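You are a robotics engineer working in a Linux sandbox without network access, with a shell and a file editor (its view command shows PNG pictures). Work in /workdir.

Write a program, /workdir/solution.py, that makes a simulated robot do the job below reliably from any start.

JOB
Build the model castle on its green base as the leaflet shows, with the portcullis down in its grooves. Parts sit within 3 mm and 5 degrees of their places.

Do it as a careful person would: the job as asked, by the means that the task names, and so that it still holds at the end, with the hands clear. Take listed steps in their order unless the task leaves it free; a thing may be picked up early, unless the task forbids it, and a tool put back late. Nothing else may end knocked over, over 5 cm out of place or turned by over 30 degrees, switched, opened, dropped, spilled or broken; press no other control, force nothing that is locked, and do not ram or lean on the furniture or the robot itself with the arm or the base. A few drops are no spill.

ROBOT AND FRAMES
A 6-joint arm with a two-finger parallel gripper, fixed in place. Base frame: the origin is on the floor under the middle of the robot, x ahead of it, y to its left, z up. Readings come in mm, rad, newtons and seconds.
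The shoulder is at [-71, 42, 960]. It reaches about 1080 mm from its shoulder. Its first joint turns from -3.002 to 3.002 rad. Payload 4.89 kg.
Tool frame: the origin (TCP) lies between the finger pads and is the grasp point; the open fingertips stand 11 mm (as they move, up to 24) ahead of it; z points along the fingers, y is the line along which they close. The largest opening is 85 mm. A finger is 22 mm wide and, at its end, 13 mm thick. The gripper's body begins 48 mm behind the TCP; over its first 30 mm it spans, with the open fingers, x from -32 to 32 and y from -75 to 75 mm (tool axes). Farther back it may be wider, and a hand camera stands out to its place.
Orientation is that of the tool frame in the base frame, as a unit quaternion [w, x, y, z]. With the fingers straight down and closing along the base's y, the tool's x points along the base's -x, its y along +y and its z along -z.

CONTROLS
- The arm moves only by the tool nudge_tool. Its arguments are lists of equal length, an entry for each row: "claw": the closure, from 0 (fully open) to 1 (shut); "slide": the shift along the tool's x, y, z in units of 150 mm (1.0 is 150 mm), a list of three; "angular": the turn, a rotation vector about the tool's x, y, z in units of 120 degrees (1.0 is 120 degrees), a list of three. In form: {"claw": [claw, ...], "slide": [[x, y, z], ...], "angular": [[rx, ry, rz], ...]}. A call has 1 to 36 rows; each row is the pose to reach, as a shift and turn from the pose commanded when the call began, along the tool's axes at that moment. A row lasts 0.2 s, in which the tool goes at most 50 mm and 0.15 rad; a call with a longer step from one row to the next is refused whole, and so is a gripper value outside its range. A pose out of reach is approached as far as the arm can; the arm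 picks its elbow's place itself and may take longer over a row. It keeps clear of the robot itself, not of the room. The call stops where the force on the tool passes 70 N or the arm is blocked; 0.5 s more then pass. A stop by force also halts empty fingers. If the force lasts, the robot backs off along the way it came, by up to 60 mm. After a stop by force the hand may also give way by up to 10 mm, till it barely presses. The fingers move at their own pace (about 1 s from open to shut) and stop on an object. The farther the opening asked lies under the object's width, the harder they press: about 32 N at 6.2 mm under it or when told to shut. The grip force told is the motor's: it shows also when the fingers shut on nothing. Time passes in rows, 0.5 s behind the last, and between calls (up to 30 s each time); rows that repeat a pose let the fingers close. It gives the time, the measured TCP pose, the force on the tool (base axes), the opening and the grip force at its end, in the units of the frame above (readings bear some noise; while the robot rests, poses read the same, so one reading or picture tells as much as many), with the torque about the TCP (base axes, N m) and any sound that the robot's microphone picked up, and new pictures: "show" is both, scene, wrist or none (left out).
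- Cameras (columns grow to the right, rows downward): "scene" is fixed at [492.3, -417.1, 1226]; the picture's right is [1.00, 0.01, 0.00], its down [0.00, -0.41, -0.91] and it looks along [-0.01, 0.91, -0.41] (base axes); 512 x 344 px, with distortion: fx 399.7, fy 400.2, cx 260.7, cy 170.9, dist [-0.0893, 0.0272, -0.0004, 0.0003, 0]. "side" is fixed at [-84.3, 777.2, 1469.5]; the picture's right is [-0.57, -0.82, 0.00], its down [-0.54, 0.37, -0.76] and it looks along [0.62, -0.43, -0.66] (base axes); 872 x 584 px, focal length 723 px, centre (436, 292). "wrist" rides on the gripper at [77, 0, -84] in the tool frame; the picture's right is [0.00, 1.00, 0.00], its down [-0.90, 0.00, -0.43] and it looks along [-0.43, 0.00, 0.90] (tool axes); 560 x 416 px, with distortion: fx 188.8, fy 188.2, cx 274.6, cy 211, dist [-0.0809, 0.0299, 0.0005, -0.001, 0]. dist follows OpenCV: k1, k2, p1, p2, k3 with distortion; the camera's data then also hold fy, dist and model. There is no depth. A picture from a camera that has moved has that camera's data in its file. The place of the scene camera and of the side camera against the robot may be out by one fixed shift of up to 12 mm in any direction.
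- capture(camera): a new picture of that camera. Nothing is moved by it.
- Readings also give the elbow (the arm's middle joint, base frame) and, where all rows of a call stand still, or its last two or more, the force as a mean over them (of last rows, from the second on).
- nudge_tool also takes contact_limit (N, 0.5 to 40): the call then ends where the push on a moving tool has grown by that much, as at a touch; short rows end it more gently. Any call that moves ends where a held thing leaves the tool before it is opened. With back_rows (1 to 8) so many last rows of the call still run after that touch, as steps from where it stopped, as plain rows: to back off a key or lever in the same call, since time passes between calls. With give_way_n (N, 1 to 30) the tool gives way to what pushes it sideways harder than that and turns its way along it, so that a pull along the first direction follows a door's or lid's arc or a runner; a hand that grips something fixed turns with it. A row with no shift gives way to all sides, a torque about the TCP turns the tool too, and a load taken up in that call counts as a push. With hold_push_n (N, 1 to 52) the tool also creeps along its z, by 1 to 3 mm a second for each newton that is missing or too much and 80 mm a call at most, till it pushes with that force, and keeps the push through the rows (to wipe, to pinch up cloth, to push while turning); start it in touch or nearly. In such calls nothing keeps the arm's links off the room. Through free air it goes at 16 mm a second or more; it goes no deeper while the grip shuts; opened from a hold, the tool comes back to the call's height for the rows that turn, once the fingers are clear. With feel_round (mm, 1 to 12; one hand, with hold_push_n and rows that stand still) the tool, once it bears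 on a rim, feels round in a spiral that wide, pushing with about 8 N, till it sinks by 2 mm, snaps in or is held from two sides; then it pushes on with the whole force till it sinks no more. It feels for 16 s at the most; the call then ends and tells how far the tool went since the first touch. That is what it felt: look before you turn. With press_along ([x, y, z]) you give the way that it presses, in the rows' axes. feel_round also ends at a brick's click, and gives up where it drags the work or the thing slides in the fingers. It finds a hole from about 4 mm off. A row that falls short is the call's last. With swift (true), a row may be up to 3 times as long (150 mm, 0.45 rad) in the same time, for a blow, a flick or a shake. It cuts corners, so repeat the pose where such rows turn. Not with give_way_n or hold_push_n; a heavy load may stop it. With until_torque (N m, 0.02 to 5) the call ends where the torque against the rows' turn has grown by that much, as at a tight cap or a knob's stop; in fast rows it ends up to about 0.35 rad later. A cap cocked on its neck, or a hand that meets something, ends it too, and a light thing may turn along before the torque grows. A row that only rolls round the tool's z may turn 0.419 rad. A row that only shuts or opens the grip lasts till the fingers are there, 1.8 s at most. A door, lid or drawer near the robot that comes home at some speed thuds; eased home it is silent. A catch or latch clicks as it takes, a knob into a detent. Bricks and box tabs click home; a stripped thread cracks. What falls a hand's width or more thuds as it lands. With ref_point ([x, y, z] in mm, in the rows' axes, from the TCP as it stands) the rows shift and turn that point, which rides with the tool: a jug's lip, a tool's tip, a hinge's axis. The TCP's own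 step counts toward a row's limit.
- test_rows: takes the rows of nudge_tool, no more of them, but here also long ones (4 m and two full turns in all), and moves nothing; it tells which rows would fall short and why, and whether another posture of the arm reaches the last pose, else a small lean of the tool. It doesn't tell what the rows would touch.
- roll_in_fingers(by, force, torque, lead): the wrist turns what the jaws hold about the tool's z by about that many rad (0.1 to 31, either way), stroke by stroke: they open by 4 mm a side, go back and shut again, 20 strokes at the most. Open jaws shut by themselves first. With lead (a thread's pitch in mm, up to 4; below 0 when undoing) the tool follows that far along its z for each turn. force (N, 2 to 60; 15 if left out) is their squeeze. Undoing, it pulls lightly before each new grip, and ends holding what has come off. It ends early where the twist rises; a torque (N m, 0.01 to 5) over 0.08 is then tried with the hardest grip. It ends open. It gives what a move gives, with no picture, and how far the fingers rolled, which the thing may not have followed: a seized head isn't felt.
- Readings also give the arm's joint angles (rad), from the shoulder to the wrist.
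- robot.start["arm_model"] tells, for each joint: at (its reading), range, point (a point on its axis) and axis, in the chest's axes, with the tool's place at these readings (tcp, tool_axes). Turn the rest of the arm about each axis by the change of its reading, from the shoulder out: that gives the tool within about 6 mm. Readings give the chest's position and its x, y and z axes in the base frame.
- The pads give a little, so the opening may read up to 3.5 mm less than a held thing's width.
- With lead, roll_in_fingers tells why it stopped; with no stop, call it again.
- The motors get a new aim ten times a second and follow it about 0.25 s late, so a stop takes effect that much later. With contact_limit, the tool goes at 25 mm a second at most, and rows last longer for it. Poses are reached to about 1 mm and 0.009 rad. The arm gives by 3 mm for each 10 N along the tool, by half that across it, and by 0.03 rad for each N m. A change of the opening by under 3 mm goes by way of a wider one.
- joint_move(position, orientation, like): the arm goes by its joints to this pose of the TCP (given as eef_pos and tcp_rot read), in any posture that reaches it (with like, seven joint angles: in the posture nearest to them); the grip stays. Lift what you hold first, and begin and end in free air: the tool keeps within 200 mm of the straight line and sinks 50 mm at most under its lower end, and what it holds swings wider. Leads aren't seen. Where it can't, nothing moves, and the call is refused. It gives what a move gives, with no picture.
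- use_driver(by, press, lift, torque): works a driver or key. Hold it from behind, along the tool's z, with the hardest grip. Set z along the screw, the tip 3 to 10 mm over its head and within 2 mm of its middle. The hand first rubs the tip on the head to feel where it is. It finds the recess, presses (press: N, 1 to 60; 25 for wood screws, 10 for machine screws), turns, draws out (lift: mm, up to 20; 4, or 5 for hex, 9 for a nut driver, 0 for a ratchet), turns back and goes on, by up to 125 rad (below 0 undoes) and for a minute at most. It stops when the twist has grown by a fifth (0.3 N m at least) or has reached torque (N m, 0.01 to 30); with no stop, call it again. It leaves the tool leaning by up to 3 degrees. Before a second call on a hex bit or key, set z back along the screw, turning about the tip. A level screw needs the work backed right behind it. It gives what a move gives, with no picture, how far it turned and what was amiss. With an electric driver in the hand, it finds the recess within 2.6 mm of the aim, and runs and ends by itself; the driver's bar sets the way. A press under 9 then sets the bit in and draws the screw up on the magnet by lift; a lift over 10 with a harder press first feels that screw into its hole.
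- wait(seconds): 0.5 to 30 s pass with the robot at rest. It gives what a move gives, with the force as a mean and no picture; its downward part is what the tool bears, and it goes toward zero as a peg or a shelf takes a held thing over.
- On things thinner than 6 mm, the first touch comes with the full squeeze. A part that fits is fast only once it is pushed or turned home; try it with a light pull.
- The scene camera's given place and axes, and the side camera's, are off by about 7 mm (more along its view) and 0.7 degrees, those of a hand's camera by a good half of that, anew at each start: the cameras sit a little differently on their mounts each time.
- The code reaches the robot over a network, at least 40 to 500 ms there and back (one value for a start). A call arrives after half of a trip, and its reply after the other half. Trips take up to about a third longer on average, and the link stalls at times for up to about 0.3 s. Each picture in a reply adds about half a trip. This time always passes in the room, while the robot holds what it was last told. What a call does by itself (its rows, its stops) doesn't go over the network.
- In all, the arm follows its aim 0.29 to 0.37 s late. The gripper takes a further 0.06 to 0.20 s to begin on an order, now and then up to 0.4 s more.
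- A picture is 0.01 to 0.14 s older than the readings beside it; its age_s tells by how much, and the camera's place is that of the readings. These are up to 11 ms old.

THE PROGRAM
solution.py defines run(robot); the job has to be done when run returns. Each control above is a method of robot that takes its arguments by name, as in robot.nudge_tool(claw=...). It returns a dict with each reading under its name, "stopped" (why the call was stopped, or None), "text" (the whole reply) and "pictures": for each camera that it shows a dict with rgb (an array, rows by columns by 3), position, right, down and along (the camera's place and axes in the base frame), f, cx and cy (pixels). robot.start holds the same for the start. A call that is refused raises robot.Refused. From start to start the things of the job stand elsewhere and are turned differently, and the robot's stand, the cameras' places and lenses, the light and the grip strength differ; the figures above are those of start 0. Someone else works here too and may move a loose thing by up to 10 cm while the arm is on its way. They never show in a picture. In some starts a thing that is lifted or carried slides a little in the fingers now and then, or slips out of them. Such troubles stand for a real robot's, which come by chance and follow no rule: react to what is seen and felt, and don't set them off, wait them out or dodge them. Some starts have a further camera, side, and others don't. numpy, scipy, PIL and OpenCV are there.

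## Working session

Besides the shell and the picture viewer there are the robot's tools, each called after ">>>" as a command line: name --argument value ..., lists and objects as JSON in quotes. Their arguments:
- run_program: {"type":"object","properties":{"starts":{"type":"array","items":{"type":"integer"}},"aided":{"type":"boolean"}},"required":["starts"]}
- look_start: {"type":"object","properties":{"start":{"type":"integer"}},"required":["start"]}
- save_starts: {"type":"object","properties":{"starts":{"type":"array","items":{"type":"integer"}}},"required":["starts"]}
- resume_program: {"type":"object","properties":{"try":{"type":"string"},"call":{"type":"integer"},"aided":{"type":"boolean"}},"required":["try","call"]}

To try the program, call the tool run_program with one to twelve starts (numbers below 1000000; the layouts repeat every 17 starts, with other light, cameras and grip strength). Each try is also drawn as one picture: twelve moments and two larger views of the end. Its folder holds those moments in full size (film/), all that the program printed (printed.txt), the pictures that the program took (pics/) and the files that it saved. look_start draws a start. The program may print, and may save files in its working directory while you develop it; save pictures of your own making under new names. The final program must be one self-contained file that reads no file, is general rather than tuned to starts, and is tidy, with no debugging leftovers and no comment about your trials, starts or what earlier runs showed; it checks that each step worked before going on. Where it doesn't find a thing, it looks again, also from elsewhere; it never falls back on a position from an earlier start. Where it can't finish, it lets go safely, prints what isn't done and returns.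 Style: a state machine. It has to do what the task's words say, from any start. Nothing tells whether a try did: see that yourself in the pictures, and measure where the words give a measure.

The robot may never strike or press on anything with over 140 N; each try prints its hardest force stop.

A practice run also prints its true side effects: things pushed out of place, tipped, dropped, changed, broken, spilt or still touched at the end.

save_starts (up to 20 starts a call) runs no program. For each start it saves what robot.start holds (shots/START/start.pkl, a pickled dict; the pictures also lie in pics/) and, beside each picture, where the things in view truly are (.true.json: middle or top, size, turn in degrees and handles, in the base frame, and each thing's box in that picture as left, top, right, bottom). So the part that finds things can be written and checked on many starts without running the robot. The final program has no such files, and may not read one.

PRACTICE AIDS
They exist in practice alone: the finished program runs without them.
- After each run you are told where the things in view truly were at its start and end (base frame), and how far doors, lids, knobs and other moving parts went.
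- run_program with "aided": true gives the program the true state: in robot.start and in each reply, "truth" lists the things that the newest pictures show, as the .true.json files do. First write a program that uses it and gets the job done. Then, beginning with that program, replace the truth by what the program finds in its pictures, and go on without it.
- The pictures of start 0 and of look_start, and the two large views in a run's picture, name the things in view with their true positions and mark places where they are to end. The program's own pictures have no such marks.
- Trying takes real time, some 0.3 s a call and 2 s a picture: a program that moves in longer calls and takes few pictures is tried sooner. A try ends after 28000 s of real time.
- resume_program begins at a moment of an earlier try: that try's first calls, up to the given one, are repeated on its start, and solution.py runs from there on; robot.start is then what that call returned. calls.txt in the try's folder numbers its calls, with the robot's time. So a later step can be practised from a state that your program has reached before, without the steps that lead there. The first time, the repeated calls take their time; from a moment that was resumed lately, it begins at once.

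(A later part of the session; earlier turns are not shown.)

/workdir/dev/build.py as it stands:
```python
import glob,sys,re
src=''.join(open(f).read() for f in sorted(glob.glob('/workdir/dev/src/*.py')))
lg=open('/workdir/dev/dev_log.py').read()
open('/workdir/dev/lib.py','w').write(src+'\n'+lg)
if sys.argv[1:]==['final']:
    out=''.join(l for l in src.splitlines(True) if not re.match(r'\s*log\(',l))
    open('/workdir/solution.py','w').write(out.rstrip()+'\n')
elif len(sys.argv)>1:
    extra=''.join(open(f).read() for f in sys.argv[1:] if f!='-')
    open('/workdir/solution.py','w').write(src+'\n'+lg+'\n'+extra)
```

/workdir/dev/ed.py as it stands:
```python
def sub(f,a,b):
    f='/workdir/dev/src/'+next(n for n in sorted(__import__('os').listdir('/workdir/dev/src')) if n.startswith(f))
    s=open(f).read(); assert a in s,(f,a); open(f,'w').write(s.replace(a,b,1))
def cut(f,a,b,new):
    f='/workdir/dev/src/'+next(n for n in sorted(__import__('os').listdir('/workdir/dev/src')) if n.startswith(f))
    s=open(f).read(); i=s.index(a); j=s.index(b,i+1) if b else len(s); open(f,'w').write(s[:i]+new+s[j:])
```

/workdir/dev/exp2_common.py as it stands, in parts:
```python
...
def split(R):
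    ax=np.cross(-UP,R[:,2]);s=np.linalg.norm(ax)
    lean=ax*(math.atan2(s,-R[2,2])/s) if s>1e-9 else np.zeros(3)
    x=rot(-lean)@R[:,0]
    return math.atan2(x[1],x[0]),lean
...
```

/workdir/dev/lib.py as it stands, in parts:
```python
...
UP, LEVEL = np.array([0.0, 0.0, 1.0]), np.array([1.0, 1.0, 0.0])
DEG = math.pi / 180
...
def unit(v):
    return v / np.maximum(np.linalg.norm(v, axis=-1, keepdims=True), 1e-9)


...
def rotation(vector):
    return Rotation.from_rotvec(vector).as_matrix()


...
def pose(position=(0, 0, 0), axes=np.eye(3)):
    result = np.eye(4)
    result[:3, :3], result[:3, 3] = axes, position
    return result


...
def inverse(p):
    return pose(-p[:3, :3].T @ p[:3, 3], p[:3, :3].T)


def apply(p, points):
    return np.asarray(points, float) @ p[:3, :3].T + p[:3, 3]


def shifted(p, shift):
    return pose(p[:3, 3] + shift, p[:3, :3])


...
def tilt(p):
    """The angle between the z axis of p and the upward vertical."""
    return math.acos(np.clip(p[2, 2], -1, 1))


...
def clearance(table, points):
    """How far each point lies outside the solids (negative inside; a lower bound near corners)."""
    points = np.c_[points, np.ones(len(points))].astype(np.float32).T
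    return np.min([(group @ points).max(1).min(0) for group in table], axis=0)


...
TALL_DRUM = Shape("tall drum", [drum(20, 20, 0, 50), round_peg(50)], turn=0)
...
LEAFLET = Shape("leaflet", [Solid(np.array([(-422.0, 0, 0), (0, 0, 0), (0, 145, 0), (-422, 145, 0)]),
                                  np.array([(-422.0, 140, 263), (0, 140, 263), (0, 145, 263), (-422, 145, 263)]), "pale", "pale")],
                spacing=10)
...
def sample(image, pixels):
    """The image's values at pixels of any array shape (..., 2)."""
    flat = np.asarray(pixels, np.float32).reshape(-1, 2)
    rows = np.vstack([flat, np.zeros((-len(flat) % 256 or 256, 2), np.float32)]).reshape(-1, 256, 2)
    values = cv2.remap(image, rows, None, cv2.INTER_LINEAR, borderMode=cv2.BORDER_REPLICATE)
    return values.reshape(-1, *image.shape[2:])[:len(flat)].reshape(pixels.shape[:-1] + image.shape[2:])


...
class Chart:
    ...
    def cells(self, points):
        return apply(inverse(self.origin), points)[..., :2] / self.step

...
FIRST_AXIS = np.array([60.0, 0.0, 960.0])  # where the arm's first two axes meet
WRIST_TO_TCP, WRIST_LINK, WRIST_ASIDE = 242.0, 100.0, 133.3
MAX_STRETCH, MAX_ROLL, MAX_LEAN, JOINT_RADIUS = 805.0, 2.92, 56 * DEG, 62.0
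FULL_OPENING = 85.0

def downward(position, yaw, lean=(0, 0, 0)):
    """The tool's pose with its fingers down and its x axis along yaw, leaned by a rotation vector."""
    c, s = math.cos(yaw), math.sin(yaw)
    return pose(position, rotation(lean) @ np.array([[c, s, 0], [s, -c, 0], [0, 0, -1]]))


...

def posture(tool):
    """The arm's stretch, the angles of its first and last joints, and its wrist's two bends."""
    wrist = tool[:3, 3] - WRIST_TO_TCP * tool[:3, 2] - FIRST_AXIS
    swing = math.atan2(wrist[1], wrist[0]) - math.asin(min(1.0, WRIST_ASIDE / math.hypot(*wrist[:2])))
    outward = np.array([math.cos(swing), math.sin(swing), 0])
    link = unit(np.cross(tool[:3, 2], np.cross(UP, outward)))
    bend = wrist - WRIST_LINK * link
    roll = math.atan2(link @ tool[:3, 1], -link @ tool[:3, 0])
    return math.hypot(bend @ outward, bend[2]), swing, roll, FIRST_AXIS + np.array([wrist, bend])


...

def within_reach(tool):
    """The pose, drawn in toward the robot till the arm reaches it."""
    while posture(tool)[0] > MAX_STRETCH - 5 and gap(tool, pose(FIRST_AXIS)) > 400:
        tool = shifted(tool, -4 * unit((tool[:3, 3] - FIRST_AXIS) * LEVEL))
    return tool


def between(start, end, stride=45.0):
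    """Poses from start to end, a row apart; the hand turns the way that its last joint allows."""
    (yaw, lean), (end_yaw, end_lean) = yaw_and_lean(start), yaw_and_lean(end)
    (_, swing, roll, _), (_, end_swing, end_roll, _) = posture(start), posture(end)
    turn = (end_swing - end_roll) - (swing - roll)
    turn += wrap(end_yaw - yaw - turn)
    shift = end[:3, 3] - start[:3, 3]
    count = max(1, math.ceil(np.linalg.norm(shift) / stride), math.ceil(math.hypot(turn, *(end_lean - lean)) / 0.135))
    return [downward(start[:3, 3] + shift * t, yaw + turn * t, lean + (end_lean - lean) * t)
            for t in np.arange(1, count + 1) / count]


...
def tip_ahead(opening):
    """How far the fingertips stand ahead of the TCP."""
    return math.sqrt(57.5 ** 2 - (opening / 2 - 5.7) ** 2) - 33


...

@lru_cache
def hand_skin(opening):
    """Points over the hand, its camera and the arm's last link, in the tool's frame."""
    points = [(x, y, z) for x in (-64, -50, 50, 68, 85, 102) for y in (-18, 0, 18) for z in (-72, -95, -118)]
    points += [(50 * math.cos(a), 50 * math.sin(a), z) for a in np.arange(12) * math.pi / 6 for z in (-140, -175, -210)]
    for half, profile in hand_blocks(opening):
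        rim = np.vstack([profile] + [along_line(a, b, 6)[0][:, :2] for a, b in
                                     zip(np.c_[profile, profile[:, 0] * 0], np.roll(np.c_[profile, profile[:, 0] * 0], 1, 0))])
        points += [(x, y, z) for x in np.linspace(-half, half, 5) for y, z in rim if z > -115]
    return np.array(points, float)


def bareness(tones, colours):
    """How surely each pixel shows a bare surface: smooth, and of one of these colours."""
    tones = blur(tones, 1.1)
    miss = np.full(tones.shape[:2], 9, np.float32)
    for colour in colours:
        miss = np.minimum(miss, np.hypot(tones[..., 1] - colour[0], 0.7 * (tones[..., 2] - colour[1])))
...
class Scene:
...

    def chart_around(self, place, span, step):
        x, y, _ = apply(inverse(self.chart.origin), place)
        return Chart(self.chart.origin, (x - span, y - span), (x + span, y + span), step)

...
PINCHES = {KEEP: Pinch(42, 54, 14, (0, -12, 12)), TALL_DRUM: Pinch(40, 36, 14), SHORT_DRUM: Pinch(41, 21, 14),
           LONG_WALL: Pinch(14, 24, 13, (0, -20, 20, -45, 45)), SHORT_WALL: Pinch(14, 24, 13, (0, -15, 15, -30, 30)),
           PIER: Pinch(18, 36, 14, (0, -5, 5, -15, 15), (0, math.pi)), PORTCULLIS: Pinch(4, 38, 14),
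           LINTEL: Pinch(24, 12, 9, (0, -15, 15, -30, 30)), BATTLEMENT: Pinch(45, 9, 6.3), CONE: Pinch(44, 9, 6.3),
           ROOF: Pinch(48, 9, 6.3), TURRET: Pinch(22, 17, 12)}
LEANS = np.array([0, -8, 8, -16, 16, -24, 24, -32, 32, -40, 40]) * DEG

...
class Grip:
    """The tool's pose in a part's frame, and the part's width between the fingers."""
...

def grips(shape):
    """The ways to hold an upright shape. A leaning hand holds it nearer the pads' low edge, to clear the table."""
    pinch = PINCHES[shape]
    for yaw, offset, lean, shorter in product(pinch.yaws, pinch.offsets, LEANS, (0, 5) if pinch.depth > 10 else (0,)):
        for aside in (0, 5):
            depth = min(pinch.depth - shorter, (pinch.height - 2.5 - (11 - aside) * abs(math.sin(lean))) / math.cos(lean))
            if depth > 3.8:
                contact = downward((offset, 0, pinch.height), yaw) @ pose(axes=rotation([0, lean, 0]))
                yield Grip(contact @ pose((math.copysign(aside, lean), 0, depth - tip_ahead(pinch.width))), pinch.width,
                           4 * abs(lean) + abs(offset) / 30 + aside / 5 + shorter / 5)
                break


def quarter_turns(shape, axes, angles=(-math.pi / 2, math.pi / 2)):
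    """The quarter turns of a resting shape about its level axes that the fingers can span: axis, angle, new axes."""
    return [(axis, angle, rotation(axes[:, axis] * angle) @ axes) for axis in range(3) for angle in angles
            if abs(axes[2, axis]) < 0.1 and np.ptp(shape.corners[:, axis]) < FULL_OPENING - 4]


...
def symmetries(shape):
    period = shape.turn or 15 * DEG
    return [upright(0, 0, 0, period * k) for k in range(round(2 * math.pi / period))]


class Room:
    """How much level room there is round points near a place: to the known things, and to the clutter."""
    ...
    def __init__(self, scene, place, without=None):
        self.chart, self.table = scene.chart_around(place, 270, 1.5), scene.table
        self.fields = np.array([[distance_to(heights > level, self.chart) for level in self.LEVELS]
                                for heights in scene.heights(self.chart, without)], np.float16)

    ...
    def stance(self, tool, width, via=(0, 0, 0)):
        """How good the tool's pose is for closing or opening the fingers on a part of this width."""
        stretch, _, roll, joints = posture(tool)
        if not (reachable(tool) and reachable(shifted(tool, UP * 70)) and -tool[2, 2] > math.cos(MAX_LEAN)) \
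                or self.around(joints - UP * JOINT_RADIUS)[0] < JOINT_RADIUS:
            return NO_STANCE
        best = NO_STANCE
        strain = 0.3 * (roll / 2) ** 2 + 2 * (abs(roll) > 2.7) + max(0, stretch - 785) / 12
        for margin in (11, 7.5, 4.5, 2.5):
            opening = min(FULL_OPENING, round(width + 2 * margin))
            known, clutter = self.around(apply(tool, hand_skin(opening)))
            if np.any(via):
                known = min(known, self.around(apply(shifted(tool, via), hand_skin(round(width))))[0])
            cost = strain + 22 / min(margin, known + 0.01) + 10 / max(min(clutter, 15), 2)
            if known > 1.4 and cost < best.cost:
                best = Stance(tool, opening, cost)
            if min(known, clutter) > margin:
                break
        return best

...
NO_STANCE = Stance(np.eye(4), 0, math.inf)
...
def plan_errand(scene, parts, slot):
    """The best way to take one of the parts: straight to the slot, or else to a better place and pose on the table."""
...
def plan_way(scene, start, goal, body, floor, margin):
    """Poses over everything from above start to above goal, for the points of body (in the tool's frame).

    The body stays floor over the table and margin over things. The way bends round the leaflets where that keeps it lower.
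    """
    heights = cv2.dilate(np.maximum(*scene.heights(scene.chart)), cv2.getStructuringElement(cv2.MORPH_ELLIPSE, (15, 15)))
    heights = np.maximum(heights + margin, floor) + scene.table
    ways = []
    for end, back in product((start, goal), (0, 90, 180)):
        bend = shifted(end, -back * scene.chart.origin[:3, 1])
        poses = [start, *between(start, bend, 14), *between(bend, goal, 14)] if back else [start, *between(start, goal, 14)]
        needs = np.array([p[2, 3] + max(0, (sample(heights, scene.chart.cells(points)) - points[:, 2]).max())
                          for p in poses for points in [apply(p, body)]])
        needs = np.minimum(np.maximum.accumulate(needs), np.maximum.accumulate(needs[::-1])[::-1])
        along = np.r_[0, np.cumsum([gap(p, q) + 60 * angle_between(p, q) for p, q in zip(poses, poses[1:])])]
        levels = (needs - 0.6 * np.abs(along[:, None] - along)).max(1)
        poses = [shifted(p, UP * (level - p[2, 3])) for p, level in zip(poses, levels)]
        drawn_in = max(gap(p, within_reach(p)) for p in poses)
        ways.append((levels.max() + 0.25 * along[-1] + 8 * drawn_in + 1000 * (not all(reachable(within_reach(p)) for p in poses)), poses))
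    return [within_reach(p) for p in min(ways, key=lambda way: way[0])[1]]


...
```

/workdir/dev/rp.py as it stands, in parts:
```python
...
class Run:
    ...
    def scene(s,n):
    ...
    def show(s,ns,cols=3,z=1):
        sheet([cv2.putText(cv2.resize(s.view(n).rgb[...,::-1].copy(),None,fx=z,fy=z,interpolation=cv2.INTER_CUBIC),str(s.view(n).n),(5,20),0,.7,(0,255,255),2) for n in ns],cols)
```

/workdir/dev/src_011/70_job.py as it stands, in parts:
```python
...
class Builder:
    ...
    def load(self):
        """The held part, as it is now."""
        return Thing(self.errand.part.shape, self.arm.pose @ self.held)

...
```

View /workdir/v/a.png

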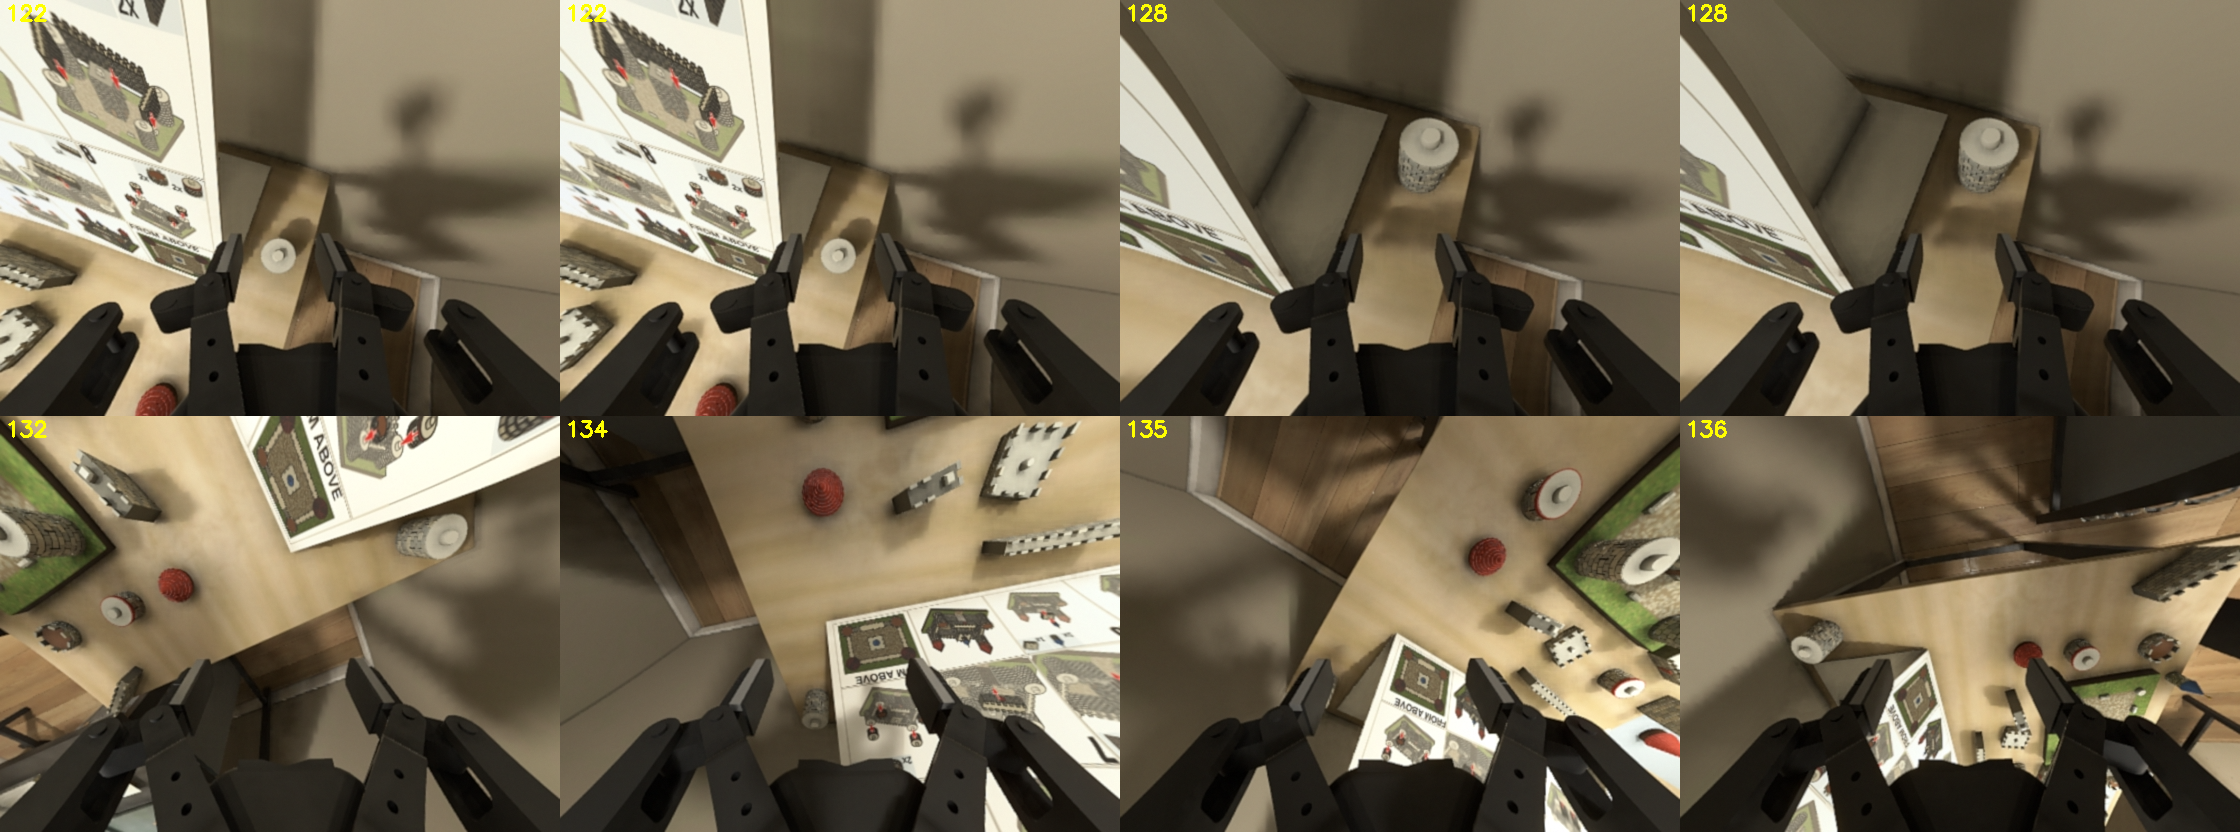

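```bash
cd /workdir/dev; cp -r src src_015; grep -n "posture(" src/*.py; cat > e40.py <<'EOF'
from ed import *
sub('40','''WRIST_TO_TCP, WRIST_LINK, WRIST_ASIDE = 242.0, 100.0, 133.3
MAX_STRETCH, MAX_ROLL, MAX_LEAN, JOINT_RADIUS = 805.0, 2.92, 56 * DEG, 62.0
''','''UPPER_ARM, FOREARM, WRIST_ASIDE, WRIST_LINK, WRIST_TO_TCP = 425.0, 392.0, 133.3, 100.0, 242.0
MAX_STRETCH, MAX_ROLL, MAX_LEAN = 807.0, 2.92, 56 * DEG
LINK_SKIN = 56 * np.array([(r * math.cos(a), r * math.sin(a), -math.sqrt(1 - r * r))
                           for r, count in ((0, 1), (0.7, 8), (1, 12)) for a in np.arange(count) * 2 * math.pi / count])
''')
cut('40','def posture(tool):','def within_reach','''class Posture:
    """How the arm stands for a pose of the tool: its stretch, and the angles of its first and last joints."""

    def __init__(self, tool):
        self.wrist = tool[:3, 3] - WRIST_TO_TCP * tool[:3, 2] - FIRST_AXIS
        self.swing = math.atan2(self.wrist[1], self.wrist[0]) - math.asin(min(1.0, WRIST_ASIDE / math.hypot(*self.wrist[:2])))
        self.aside = np.array([-math.sin(self.swing), math.cos(self.swing), 0])
        link = unit(np.cross(tool[:3, 2], self.aside))
        self.bend = self.wrist - WRIST_LINK * link
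        self.stretch = float(np.linalg.norm(self.bend - WRIST_ASIDE * self.aside))
        self.roll = math.atan2(link @ tool[:3, 1], -link @ tool[:3, 0])
        self.is_possible = 250 < self.stretch < MAX_STRETCH and abs(self.roll) < MAX_ROLL

    def underside(self):
        """Points over the lower half of the wrist and the forearm."""
        end = self.bend - WRIST_ASIDE * self.aside
        along = min(UPPER_ARM, (UPPER_ARM ** 2 - FOREARM ** 2 + self.stretch ** 2) / (2 * self.stretch))
        elbow = unit(end) * along + np.cross(unit(end), self.aside) * math.sqrt(UPPER_ARM ** 2 - along ** 2)
        middles = [np.linspace(a, b, count, endpoint=False)
                   for a, b, count in ((self.wrist, self.bend, 2), (self.bend, end, 3), (end, elbow, 7))]
        return (FIRST_AXIS + np.vstack(middles)[:, None] + LINK_SKIN).reshape(-1, 3)


def reachable(tool):
    return Posture(tool).is_possible


''')
sub('40','posture(tool)[0] > MAX_STRETCH - 5','Posture(tool).stretch > MAX_STRETCH - 7')
sub('40','''    (_, swing, roll, _), (_, end_swing, end_roll, _) = posture(start), posture(end)
    turn = (end_swing - end_roll) - (swing - roll)
''','''    first, last = Posture(start), Posture(end)
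    turn = (last.swing - last.roll) - (first.swing - first.roll)
''')
sub('65','''-40, 40]) * DEG''','''-40, 40, -48, 48, -55, 55]) * DEG''')
cut('65','def grips(shape):','def quarter_turns','''@lru_cache
def grips(shape):
    """The ways to hold an upright shape. A leaning hand holds it nearer the pads' low edge, to clear the table."""
    pinch, found = PINCHES[shape], []
    hand = hand_skin(round(pinch.width + 4))
    for yaw, offset, lean, shorter in product(pinch.yaws, pinch.offsets, LEANS, (0, 5) if pinch.depth > 10 else (0,)):
        for aside in (0, 5):
            depth = min(pinch.depth - shorter, (pinch.height - 2.5 - (11 - aside) * abs(math.sin(lean))) / math.cos(lean))
            contact = downward((offset, 0, pinch.height), yaw) @ pose(axes=rotation([0, lean, 0]))
            tool = contact @ pose((math.copysign(aside, lean), 0, depth - tip_ahead(pinch.width)))
            if depth > 3.8 and clearance(shape.table, apply(tool, hand)).min() > 1:
                found.append(Grip(tool, pinch.width, 4 * abs(lean) + abs(offset) / 30 + aside / 5 + shorter / 5))
                break
    return found


''')
sub('65','''        self.chart, self.table = scene.chart_around(place, 270, 1.5), scene.table
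''','''        self.chart, self.table, self.skyline = scene.chart_around(place, 240, 1.5), scene.table, scene.skyline()
''')
cut('65','        stretch, _, roll, joints = posture(tool)','        for margin in','''        arm, best = Posture(tool), NO_STANCE
        if not (arm.is_possible and reachable(shifted(tool, UP * 70)) and -tool[2, 2] > math.cos(MAX_LEAN)) \\
                or self.skyline(arm.underside()).max() > 0:
            return best
        strain = 0.3 * (arm.roll / 2) ** 2 + 2 * (abs(arm.roll) > 2.7) + max(0, arm.stretch - 785) / 12
''')
sub('65','''    heights = cv2.dilate(np.maximum(*scene.heights(scene.chart)), cv2.getStructuringElement(cv2.MORPH_ELLIPSE, (15, 15)))
    heights = np.maximum(heights + margin, floor) + scene.table
    ways = []
''','''    skyline, ways = scene.skyline(floor - margin), []
''')
sub('65','''        needs = np.array([p[2, 3] + max(0, (sample(heights, scene.chart.cells(points)) - points[:, 2]).max())
                          for p in poses for points in [apply(p, body)]])
''','''        needs = np.array([p[2, 3] + max(0, skyline(apply(p, body)).max() + margin, skyline(Posture(p).underside()).max() + 8)
                          for p in poses])
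''')
sub('60','''    def chart_around(''','''    def skyline(self, floor=0.0):
        """A function that tells how far points have to rise to be over everything near them, and floor over the table."""
        heights = cv2.dilate(np.maximum(*self.heights(self.chart)), cv2.getStructuringElement(cv2.MORPH_ELLIPSE, (15, 15)))
        heights = np.maximum(heights, floor) + self.table
        return lambda points: sample(heights, self.chart.cells(points)) - points[:, 2]

    def chart_around(''')
EOF
python3 e40.py; python3 build.py; cat > t41.py <<'EOF'
from rp import *
import time
for sh in PINCHES: print(sh.name,len(grips(sh)), Counter(round(180-tilt(g.tool)/DEG) for g in grips(sh)))
R=Run('015_start31'); n=R.snaps[-1]['n']; S=R.scene(n)
# check the elbow
for c in R.calls[5:130:20]:
    r=c[2]; w,x,y,z=r['tcp_rot']; P=Posture(pose(r['eef_pos'],Rotation.from_quat([x,y,z,w]).as_matrix()))
    u=P.underside().reshape(12,-1,3)[:,0]+56*UP; el=u[5]+(u[6]-u[5])*7
    print(np.round(el),r['elbow'],round(P.stretch))
parts=[t for t in S.loose if t.shape is TALL_DRUM]
t0=time.time();e=plan_errand(S,parts,S.slot);print(time.time()-t0,e.cost,180-tilt(e.pick.tool)/DEG,e.pick.opening,e.rest is not None,Posture(e.pick.tool).stretch)
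EOF
python3 t41.py
```

```text
src/40_arm.py:22:def posture(tool):
src/40_arm.py:34:    stretch, _, roll, _ = posture(tool)
src/40_arm.py:40:    while posture(tool)[0] > MAX_STRETCH - 5 and gap(tool, pose(FIRST_AXIS)) > 400:
src/40_arm.py:48:    (_, swing, roll, _), (_, end_swing, end_roll, _) = posture(start), posture(end)
src/65_plan.py:109:        stretch, _, roll, joints = posture(tool)
keep 90 Counter({8: 12, 16: 12, 24: 12, 32: 12, 40: 12, 48: 12, 55: 12, 0: 6})
tall drum 30 Counter({8: 4, 16: 4, 24: 4, 32: 4, 40: 4, 48: 4, 55: 4, 0: 2})
short drum 30 Counter({8: 4, 16: 4, 24: 4, 32: 4, 40: 4, 48: 4, 55: 4, 0: 2})
long wall 142 Counter({8: 20, 16: 20, 24: 20, 32: 20, 40: 20, 48: 18, 55: 14, 0: 10})
short wall 150 Counter({8: 20, 16: 20, 24: 20, 32: 20, 40: 20, 48: 20, 55: 20, 0: 10})
gate pier 300 Counter({8: 40, 16: 40, 24: 40, 32: 40, 40: 40, 48: 40, 55: 40, 0: 20})
portcullis 30 Counter({8: 4, 16: 4, 24: 4, 32: 4, 40: 4, 48: 4, 55: 4, 0: 2})
lintel 75 Counter({8: 10, 16: 10, 24: 10, 32: 10, 40: 10, 48: 10, 55: 10, 0: 5})
battlement 9 Counter({8: 2, 16: 2, 24: 2, 32: 2, 0: 1})
cone roof 9 Counter({8: 2, 16: 2, 24: 2, 32: 2, 0: 1})
keep roof 9 Counter({8: 2, 16: 2, 24: 2, 32: 2, 0: 1})
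turret 30 Counter({8: 4, 16: 4, 24: 4, 32: 4, 40: 4, 48: 4, 55: 4, 0: 2})
[ 194.   95. 1352.] [189.8, 99.7, 1354.6] 417
[ 224.  347. 1143.] [218.2, 349.9, 1142.5] 799
[ 232.  111. 1332.] [227.3, 115.8, 1331.6] 513
[ 406.  122. 1175.] [406.2, 130.3, 1175.7] 764
[ 174.  131. 1348.] [169.5, 132.8, 1346.2] 441
[ 296.  285. 1170.] [291.9, 288.2, 1170.7] 750
[ 444.  102. 1110.] [443.3, 109.6, 1107.9] 762
3.1653902530670166 inf 180.0 0 False 1208.3777927452986
```

```bash
cd /workdir/dev; cat > t42.py <<'EOF'
from rp import *
def why(room,tool,width):
    P=Posture(tool)
    if not P.is_possible: return 'roll' if P.stretch<MAX_STRETCH else 'far'
    if not reachable(shifted(tool,UP*70)): return 'far70'
    if -tool[2,2]<=math.cos(MAX_LEAN): return 'lean'
    s=room.skyline(P.underside())
    if s.max()>0: return 'link%d %d'%(s.argmax()//21,s.max())
    pts=apply(tool,hand_skin(min(85,round(width+5))))
    if pts[:,2].min()<room.table+1.5: return 'table'
    return 'ok' if room.stance(tool,width).cost<math.inf else 'things'
if __name__=='__main__':
  R=Run('015_start31'); n=R.snaps[-1]['n']; S=R.scene(n)
  part=[t for t in S.loose if t.shape is TALL_DRUM][0]; room=Room(S,part.middle,without=part)
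  for g in grips(TALL_DRUM):
    print(round(180-tilt(g.tool)/DEG),Counter(why(room,part.pose@t@g.tool,40) for t in symmetries(TALL_DRUM)))
EOF
python3 t42.py | tail -9
```

```text
40 Counter({'far': 24})
48 Counter({'far': 23, 'things': 1})
48 Counter({'far': 22, 'things': 2})
48 Counter({'far': 23, 'roll': 1})
48 Counter({'far': 22, 'roll': 1, 'things': 1})
55 Counter({'far': 22, 'table': 2})
55 Counter({'far': 21, 'things': 3})
55 Counter({'far': 22, 'roll': 1, 'things': 1})
55 Counter({'far': 21, 'roll': 2, 'things': 1})
```

```bash
cd /workdir/dev; cat > t43.py <<'EOF'
from t42 import *
R=Run('015_start31'); n=R.snaps[-1]['n']; S=R.scene(n)
part=[t for t in S.loose if t.shape is TALL_DRUM][0]
L=S.fixed[0]
for mx in (800,807,812,816):
    best=(-99,)
    for lean in range(-70,71,3):
      for yaw in range(0,360,2):
        for dep,h in((9,36),(4,42)):
          tool=downward(part.pose[:3,3]+UP*h,yaw*DEG)@pose(axes=rotation([0,lean*DEG,0]))@pose((0,0,dep-tip_ahead(40)))
          P=Posture(tool)
          if P.stretch<mx and abs(P.roll)<MAX_ROLL:
            c=clearance(LEAFLET.table,apply(inverse(L.pose)@tool,hand_skin(45))).min()
            best=max(best,(round(float(c),1),lean,yaw,dep,h))
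    print(mx,best)
EOF
python3 t43.py
```

```text
800 (-12.0, 62, 50, 4, 42)
807 (-5.1, 62, 56, 4, 42)
812 (0.4, -61, 240, 4, 42)
816 (3.7, 62, 62, 4, 42)
```

```bash
cd /workdir/dev; grep -n -A22 "^\[14[0-9]\]" /workdir/runs/015_start11/out.txt | head -50; cat > t44.py <<'EOF'
from t42 import *
R=Run('015_start11')
for n in range(142,168):
    c=R.calls[n]; r=c[2]; w,x,y,z=r['tcp_rot']; tool=pose(r['eef_pos'],Rotation.from_quat([x,y,z,w]).as_matrix())
    S=R.scene(n); pts=hand_skin(round(r['grip_width']))
    cl=[clearance(L.shape.table,apply(inverse(L.pose)@tool,pts)) for L in S.fixed if L.shape is LEAFLET]; cl=min(cl,key=np.min)
    print(n,np.round(r['eef_pos']),round(180-tilt(tool)/DEG),round(r['grip_width']),np.round(np.array(r['ft_force'])@S.base.pose[:3,:3],1),np.round(r['wrist_torque'],2),r['stopped'],round(cl.min(),1),pts[cl.argmin()].round(),len(c[1].get('claw',[])))
EOF
python3 t44.py
```

```text
113:[140] 325s RELEASE tall drum
114-  castle 0.87 [ 0.2 -0.4] 0.2
115-  
116-  placed tall drum 0.9 [-0.2  0.  -0.2] 0.4
117:[144] 331s PLAN tall drum
118-  errand [ 90. 259.   0.] cost 9.0 open 36 lean 0 
119:[144] 331s APPROACH long wall
120-  follow 0.71 0.2 0.0 col 0.88 bare 0.0
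121:[145] 336s GRASP long wall
122-  no grasp stopped in row 1: the force on the tool changed by as much as was asked; the commanded pose now lies on the row's line, as far along as the tool got [ 0.6 -0.8 -4.9]
123:[149] 343s SEARCH long wall
124-  confirm long wall 180 450 [(0, 637), (0, 637), (180, 450), (180, 450), (90, 86), (90, 39)]
125-  search [] 
126-[155] 357s PLAN long wall
127-  errand [ 90. 259.   0.] cost 9.0 open 36 lean 0 
128-[155] 357s APPROACH long wall
129-  follow 0.71 0.6 0.3 col 0.87 bare 0.0
130-[157] 373s GRASP long wall
131-  follow 0.73 0.2 0.1 col 0.77 bare 0.0
132-  closed 13.9 14 [ 0.3 -0.5  1.3] [ 0.4 -0.3  0.3]
133-  gripped 0.73 [-0.2  0.1 -0. ] 0.0
134-[165] 384s LIFT long wall
135-  in hand 0.73 [-0.2  0.2 -0.1] [-0.3 -0.3 -0.1] 30.8 like 0.91 0.26
136-[166] 386s CARRY long wall
137-  in hand 0.79 [-0.1 -0.2 -0. ] [ 0.1  0.2 -0. ] 31.1 like 0.74 0.28
138-  castle 0.86 [0.5 0.2] -0.1
139-[169] 401s SEAT long wall
140-  in hand 0.72 [-0.4 -0.1 -0. ] [-0.1 -0.4  0. ] 30.8 like 0.70 0.28
141-  castle 0.86 [-0.7 -0.2] 0.1
142-  over [-0.4  1.4  9.3] None
143-  press [-0.7  1.3  5.5] [-0.1 -0.6 -0.7] stop
144-  press [-0.6  1.2  5.3] [-0.5 -1.3  0.2] stop
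145-  press [-0.7  0.9  4.7] [-0.8 -0.6  0.3] stop
142 [500. 184. 841.] 0 62 [0.1 0.  1.1] [ 0.01 -0.02 -0.02] None 338.6 [ 11.  62. -28.] 3
143 [500. 183. 865.] 1 62 [ 0.4 -0.8  0.2] [0.04 0.   0.03] None 345.8 [  0.  62. -31.] 3
144 [581. 183. 866.] 1 62 [ 0.6 -0.4  0.4] [-0.03  0.01 -0.02] None 386.0 [ 68.  18. -72.] 5
145 [703. 439. 847.] 0 36 [-0.1 -0.4  0.2] [-0.01 -0.01  0.01] None 248.0 [102. -18. -72.] 13
146 [702. 440. 814.] 0 36 [-0.4 -0.7  0.2] [-0.02  0.02  0.  ] None 247.1 [102. -18. -72.] 1
147 [703. 440. 810.] 0 36 [0.4 0.1 0.5] [0.01 0.   0.01] None 247.9 [102. -18. -72.] 1
148 [702. 441. 785.] 0 36 [0.1 0.3 0.2] [0.02 0.02 0.03] stopped in row 1: the force on the tool changed by as much as was asked; the commanded pose now lies on the row's line, as far along as the tool got 246.1 [102. -18. -72.] 1
149 [702. 442. 854.] 0 36 [-0.3  0.4  0.7] [ 0.01 -0.01 -0.01] None 245.4 [102. -18. -72.] 4
150 [702. 442. 854.] 0 85 [-0.6 -0.5 -1. ] [ 0.02 -0.04  0.  ] None 245.5 [102. -18. -72.] 2
151 [785. 405. 900.] 0 85 [ 0.1 -0.8  0.9] [0.02 0.02 0.  ] None 333.7 [102. -18. -72.] 6
152 [749. 457. 899.] 0 85 [ 0.9 -0.1  0. ] [-0.03  0.01 -0.03] None 272.8 [ 102.   18. -118.] 9
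153 [686. 438. 899.] 0 85 [-0.   0.4 -0.4] [-0.01  0.02  0.  ] None 265.0 [ 14.  74. -46.] 9
154 [688. 373. 900.] 1 85 [ 0.7  0.  -0.5] [-0.01  0.04 -0.01] None 319.7 [-14.  74. -46.] 8
155 [747. 354. 899.] 0 85 [-0.4 -0.3 -0.2] [0.05 0.01 0.04] None 376.6 [ -64.   18. -118.] 9
156 [707. 428. 838.] 0 36 [ 0.4 -0.8  0.2] [-0.01  0.02 -0.01] None 259.6 [102.  18. -72.] 20
157 [703. 440. 840.] 0 36 [0.1 0.6 0.3] [ 0.   -0.01  0.03] None 248.1 [102. -18. -72.] 5
158 [702. 440. 812.] 0 36 [-0.1 -0.1  0.1] [ 0.01 -0.01  0.01] None 247.4 [102. -18. -72.] 1
159 [701. 440. 811.] 0 36 [-0.3 -0.4 -0.3] [ 0.01 -0.02 -0.03] None 246.5 [102. -18. -72.] 1
160 [702. 439. 781.] 0 36 [ 0.7 -1.6  1. ] [ 0.1  -0.09 -0.01] None 247.2 [102. -18. -72.] 1
161 [701. 439. 781.] 0 36 [ 0.8 -0.5  1. ] [ 0.1 -0.1  0. ] None 247.2 [102. -18. -72.] 3
162 [702. 440. 781.] 1 36 [-0.6 -1.7  4. ] [ 0.16 -0.18  0.  ] None 247.5 [102. -18. -72.] 1
163 [702. 439. 781.] 0 36 [-0.8 -1.9  4.2] [ 0.19 -0.18 -0.07] None 247.6 [ 102.  -18. -118.] 1
164 [702. 440. 779.] 0 14 [0.5 0.1 0.3] [0.03 0.02 0.  ] None 246.5 [ 102.  -18. -118.] 2
165 [702. 440. 779.] 0 14 [0.1 0.1 0. ] [ 0.    0.03 -0.01] None 246.5 [ 102.  -18. -118.] 3
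166 [702. 440. 800.] 0 14 [ 0.3  0.  -1.4] [ 0.01  0.04 -0.01] None 246.3 [ 102.  -18. -118.] 3
167 [701. 440. 882.] 0 14 [-0.1 -1.3 -0.5] [ 0.08  0.02 -0.02] None 246.1 [ 102.  -18. -118.] 4
```

```bash
cd /workdir/dev; grep -H "^leaflet\|survey" /workdir/runs/015_start11/all.txt; grep -H " survey" /workdir/runs/01[1-5]*/out.txt | cut -c15-60 | awk '{print $1,$3,$4}' | column -c 200; python3 -c "
from rp import *
R=Run('015_start11'); S=R.scene(145)
for t in S.fixed: print(t.shape.name,apply(inverse(S.base.pose),t.pose[:3,3]).round())
print(R.pics[:40]); R.show(R.pics[-0:][20:32],4)"; cat t23.py
```

```text
/workdir/runs/015_start11/all.txt:leaflet [215. 470.   0.] 0.82
/workdir/runs/015_start11/all.txt:leaflet [215. 470.   0.] 0.81
/workdir/runs/015_start11/all.txt:leaflet [215. 470.   0.] 0.81
/workdir/runs/015_start11/all.txt:leaflet [830. 467.   0.] 0.45
/workdir/runs/015_start11/all.txt:leaflet [672. 428.   0.] 0.44
/workdir/runs/015_start11/all.txt:leaflet [669. 428.   0.] 0.43
/workdir/runs/015_start11/all.txt:leaflet [737. 480.   0.] 0.38
/workdir/runs/015_start11/all.txt:leaflet [401. 394.   0.] 0.32
/workdir/runs/015_start11/all.txt:  survey 2 20 
leaflet [-305.  290.    0.]
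portcullis holder [-214.    7.    0.]
[0, 4, 5, 6, 7, 8, 9, 10, 11, 12, 13, 14, 15, 16, 17, 18, 19, 20, 21, 23, 24, 25, 26, 27, 28, 29, 30, 31, 32, 33, 36, 39, 40, 42, 47, 52, 53, 54, 58, 61]
from rp import *
lib._OUT[0]=open('/tmp/o.txt','w')
for name in sys.argv[1:]:
    R=Run(name);n0=[x['n'] for x in R.snaps if x['state']=='SURVEY'][0];n1=[x['n'] for x in R.snaps if x['state']=='PLAN'][0]
    V=[R.view(i) for i in R.pics if n0<i<=n1];S=Scene(Thing(BASE,R.snap(n0)['base']));t0=time.time()
    sc=Scan(S.chart,V);S.fixed+=sc.leaflets();S.find_missing(sc)
    tr=R.calls[0][2].get('truth') or [];bad=[]
    for t in tr:
        d=min(np.linalg.norm(p.middle-t['centre']) for p in S.things if p.shape.name.split()[-1] in t['name']) if any(p.shape.name.split()[-1] in t['name'] for p in S.things) else 99
        if d>3: bad.append((t['name'],round(d),apply(inverse(S.base.pose),t['centre']).round().tolist()))
    print(name,len(S.fixed),len(S.loose),[(s.name,S.missing(s)) for s in FINDING_ORDER if S.missing(s)],bad,round(time.time()-t0),flush=True)bash: column: command not found
```

View /workdir/v/a.png

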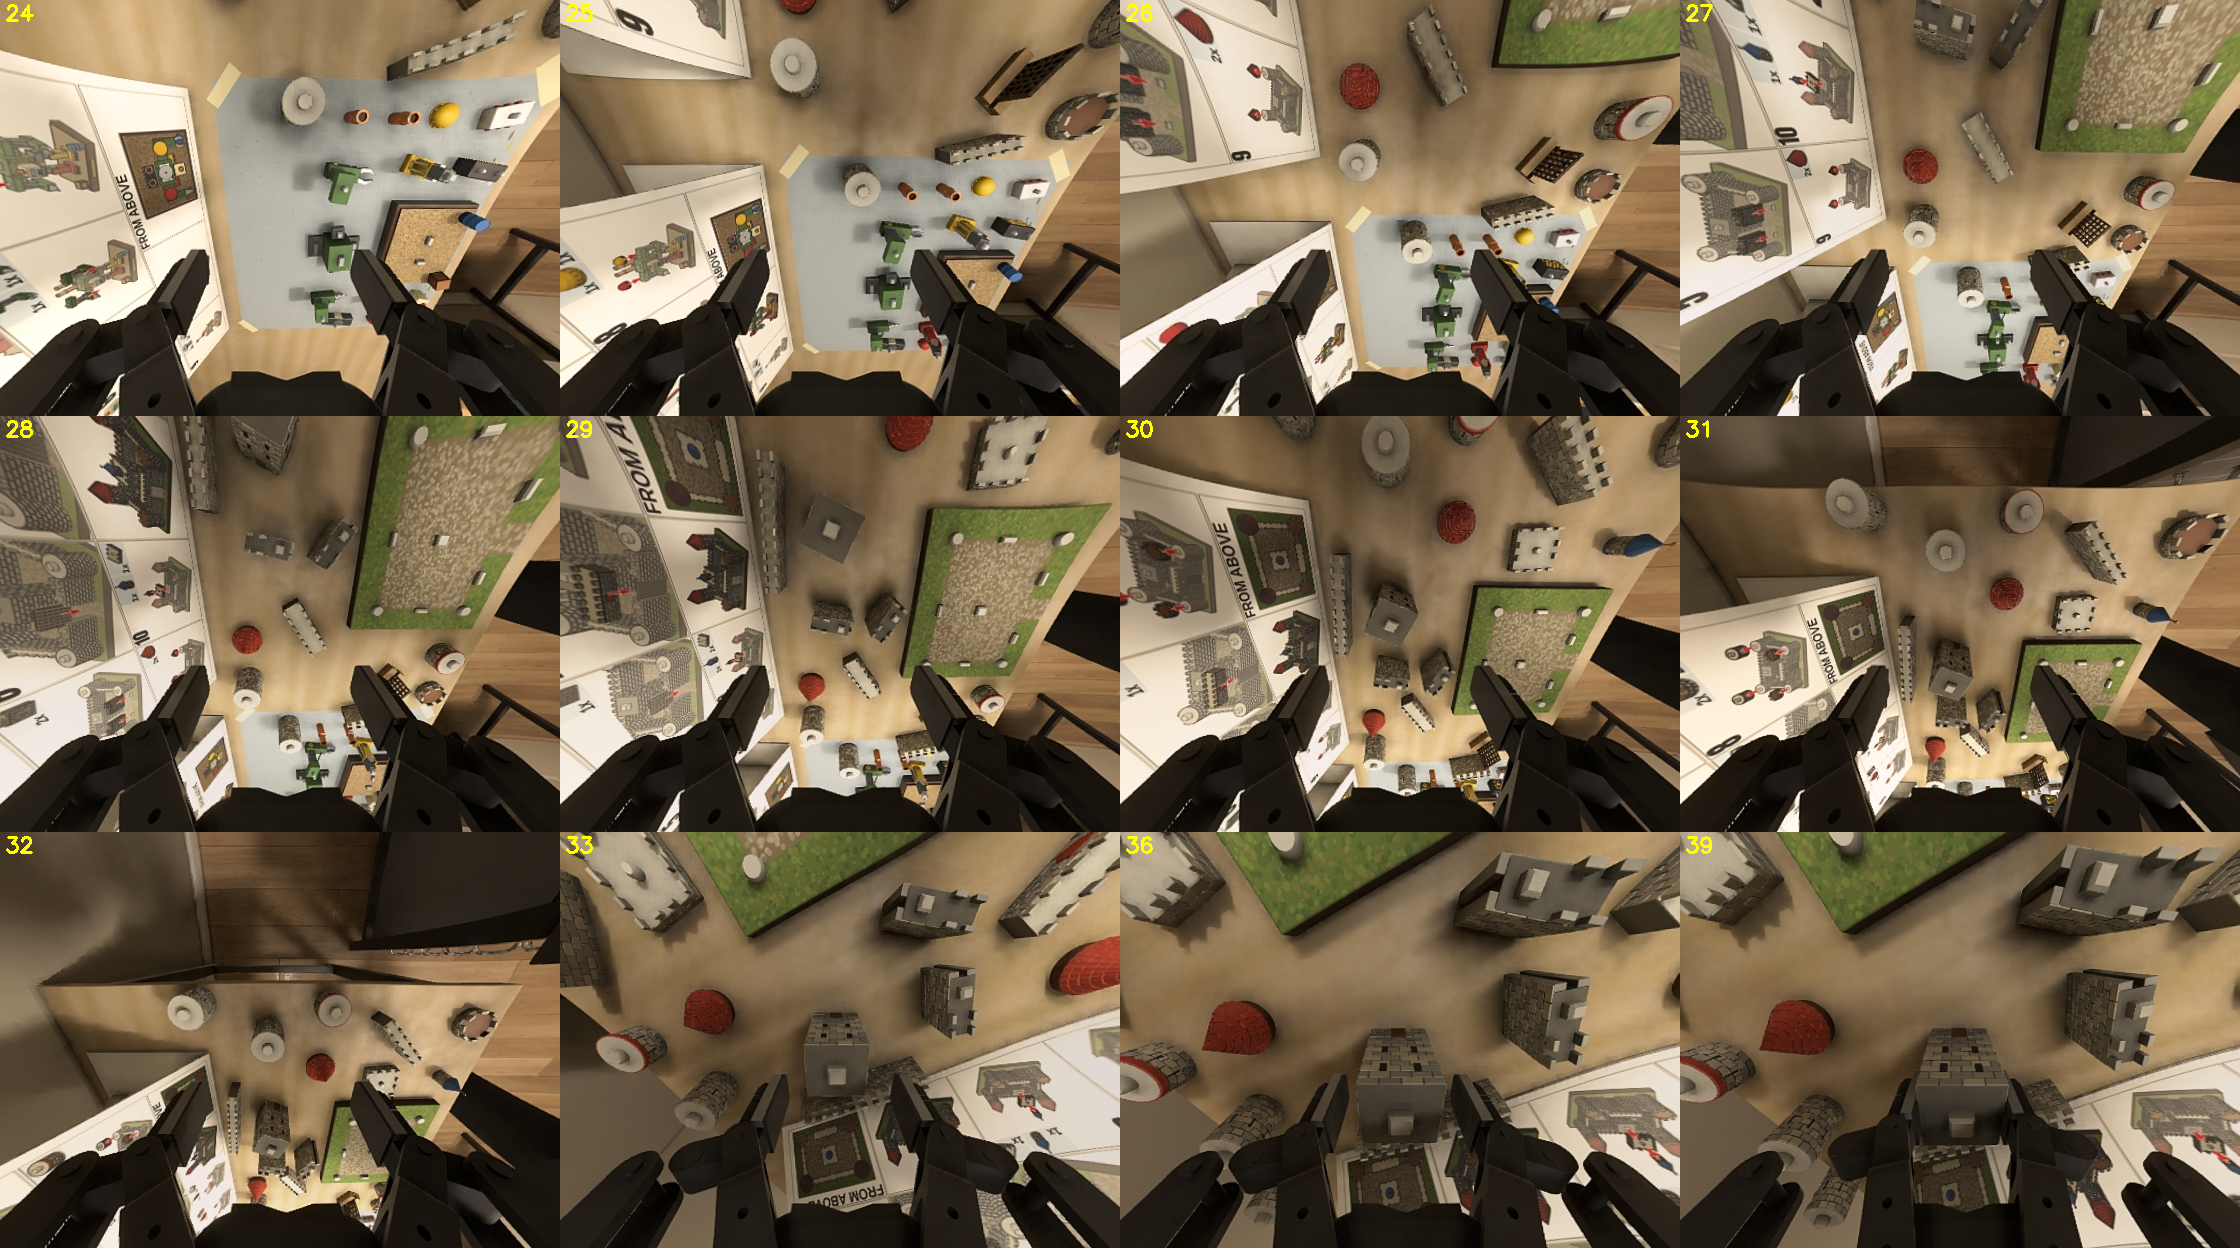

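```bash
cd /workdir/dev; cat > t45.py <<'EOF'
import pickle,glob,numpy as np,math
for d in sorted(glob.glob('/workdir/runs/0*'),key=lambda d:(int(d.split('start')[1])%17,d)):
    try: calls,snaps=pickle.load(open(d+'/calls.pkl','rb'))
    except Exception: continue
    s=[x for x in snaps if x['state']=='PLAN']
    if not s: continue
    s=s[0];B=np.linalg.inv(s['base'])
    print(d.split('/')[-1],int(d.split('start')[1])%17,'base',s['base'][:2,3].round(),round(math.degrees(math.atan2(s['base'][1,0],s['base'][0,0]))),[((B@p)[:2,3].round().tolist(),round(math.degrees(math.atan2((B@p)[1,0],(B@p)[0,0])),1)) for n,p in s['fixed'] if n=='leaflet'],len(s['loose']))
EOF
python3 t45.py
```

```text
011_start0 0 base [484. 357.] -45 [([-305.0, 290.0], 0.0), ([206.0, 286.0], 0.9)] 20
012_start18 1 base [478. 425.] -45 [([-304.0, 296.0], -0.0), ([213.0, 298.0], 0.3)] 20
015_start18 1 base [478. 425.] -45 [([212.0, 298.0], 0.3), ([-304.0, 296.0], -0.0)] 20
012_start19 2 base [514. 302.] -44 [([208.0, 303.0], -1.3), ([-308.0, 316.0], -1.1)] 20
011_start3 3 base [440. 452.] -49 [([190.0, 316.0], 3.6), ([-325.0, 285.0], 3.4)] 20
012_start3 3 base [440. 452.] -49 [([191.0, 316.0], 3.5), ([-325.0, 285.0], 3.4)] 20
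011_start4 4 base [536. 361.] -46 [([120.0, 304.0], 0.2), ([-344.0, 295.0], 1.0)] 18
011_start5 5 base [414. 428.] -45 [([-305.0, 290.0], -0.1), ([211.0, 290.0], 0.1)] 20
011_start23 6 base [430. 388.] -40 [([-265.0, 332.0], -5.7), ([249.0, 283.0], -5.5)] 20
013_start23 6 base [430. 388.] -40 [([249.0, 284.0], -5.5), ([-265.0, 333.0], -5.6)] 20
012_start24 7 base [591. 393.] -45 [([-305.0, 289.0], -0.1), ([211.0, 290.0], 0.1)] 20
015_start7 7 base [590. 392.] -45 [([211.0, 290.0], 0.1), ([-305.0, 290.0], 0.0)] 20
011_start25 8 base [554. 425.] -50 [([183.0, 312.0], 5.4)] 20
012_start25 8 base [554. 425.] -50 [([-332.0, 264.0], 5.1), ([183.0, 312.0], 5.5)] 20
013_start25 8 base [554. 425.] -50 [([-332.0, 264.0], 5.0), ([183.0, 311.0], 5.4)] 20
014_start25 8 base [554. 425.] -50 [([-332.0, 264.0], 5.1), ([183.0, 311.0], 5.4)] 20
015_start25 8 base [554. 425.] -50 [([-332.0, 264.0], 5.1), ([183.0, 311.0], 5.4)] 20
015_start8 8 base [554. 425.] -50 [([-332.0, 265.0], 5.2), ([183.0, 311.0], 5.3)] 20
011_start9 9 base [432. 396.] -42 [([-276.0, 313.0], -2.9), ([239.0, 289.0], -2.7)] 19
011_start10 10 base [555. 357.] -45 [([211.0, 290.0], 0.0), ([-305.0, 289.0], -0.0)] 20
012_start10 10 base [555. 357.] -45 [([211.0, 290.0], -0.0), ([-305.0, 290.0], 0.1)] 20
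013_start10 10 base [555. 357.] -45 [([211.0, 290.0], 0.1), ([-305.0, 289.0], 0.1)] 20
014_start10 10 base [555. 357.] -45 [([211.0, 290.0], -0.0), ([-305.0, 290.0], 0.1)] 20
015_start11 11 base [484. 286.] -45 [([-305.0, 290.0], 0.1)] 20
012_start29 12 base [512. 471.] -45 [([223.0, 290.0], 0.0), ([-293.0, 291.0], -0.4)] 20
015_start12 12 base [512. 471.] -45 [([223.0, 290.0], 0.2), ([-294.0, 289.0], -0.4)] 20
012_start13 13 base [540.  66.] -94 [([149.0, 309.0], 6.7), ([-318.0, 275.0], 3.7)] 20
015_start13 13 base [540.  66.] -94 [([149.0, 309.0], 6.7), ([-318.0, 274.0], 3.7)] 20
012_start31 14 base [489. 437.] -43 [([225.0, 277.0], -1.7), ([-294.0, 289.0], -1.7)] 20
015_start31 14 base [489. 437.] -43 [([224.0, 277.0], -1.7), ([-294.0, 289.0], -1.7)] 20
012_start33 16 base [473. 493.] -47 [([-311.0, 293.0], 1.9), ([205.0, 309.0], 1.9)] 20
```

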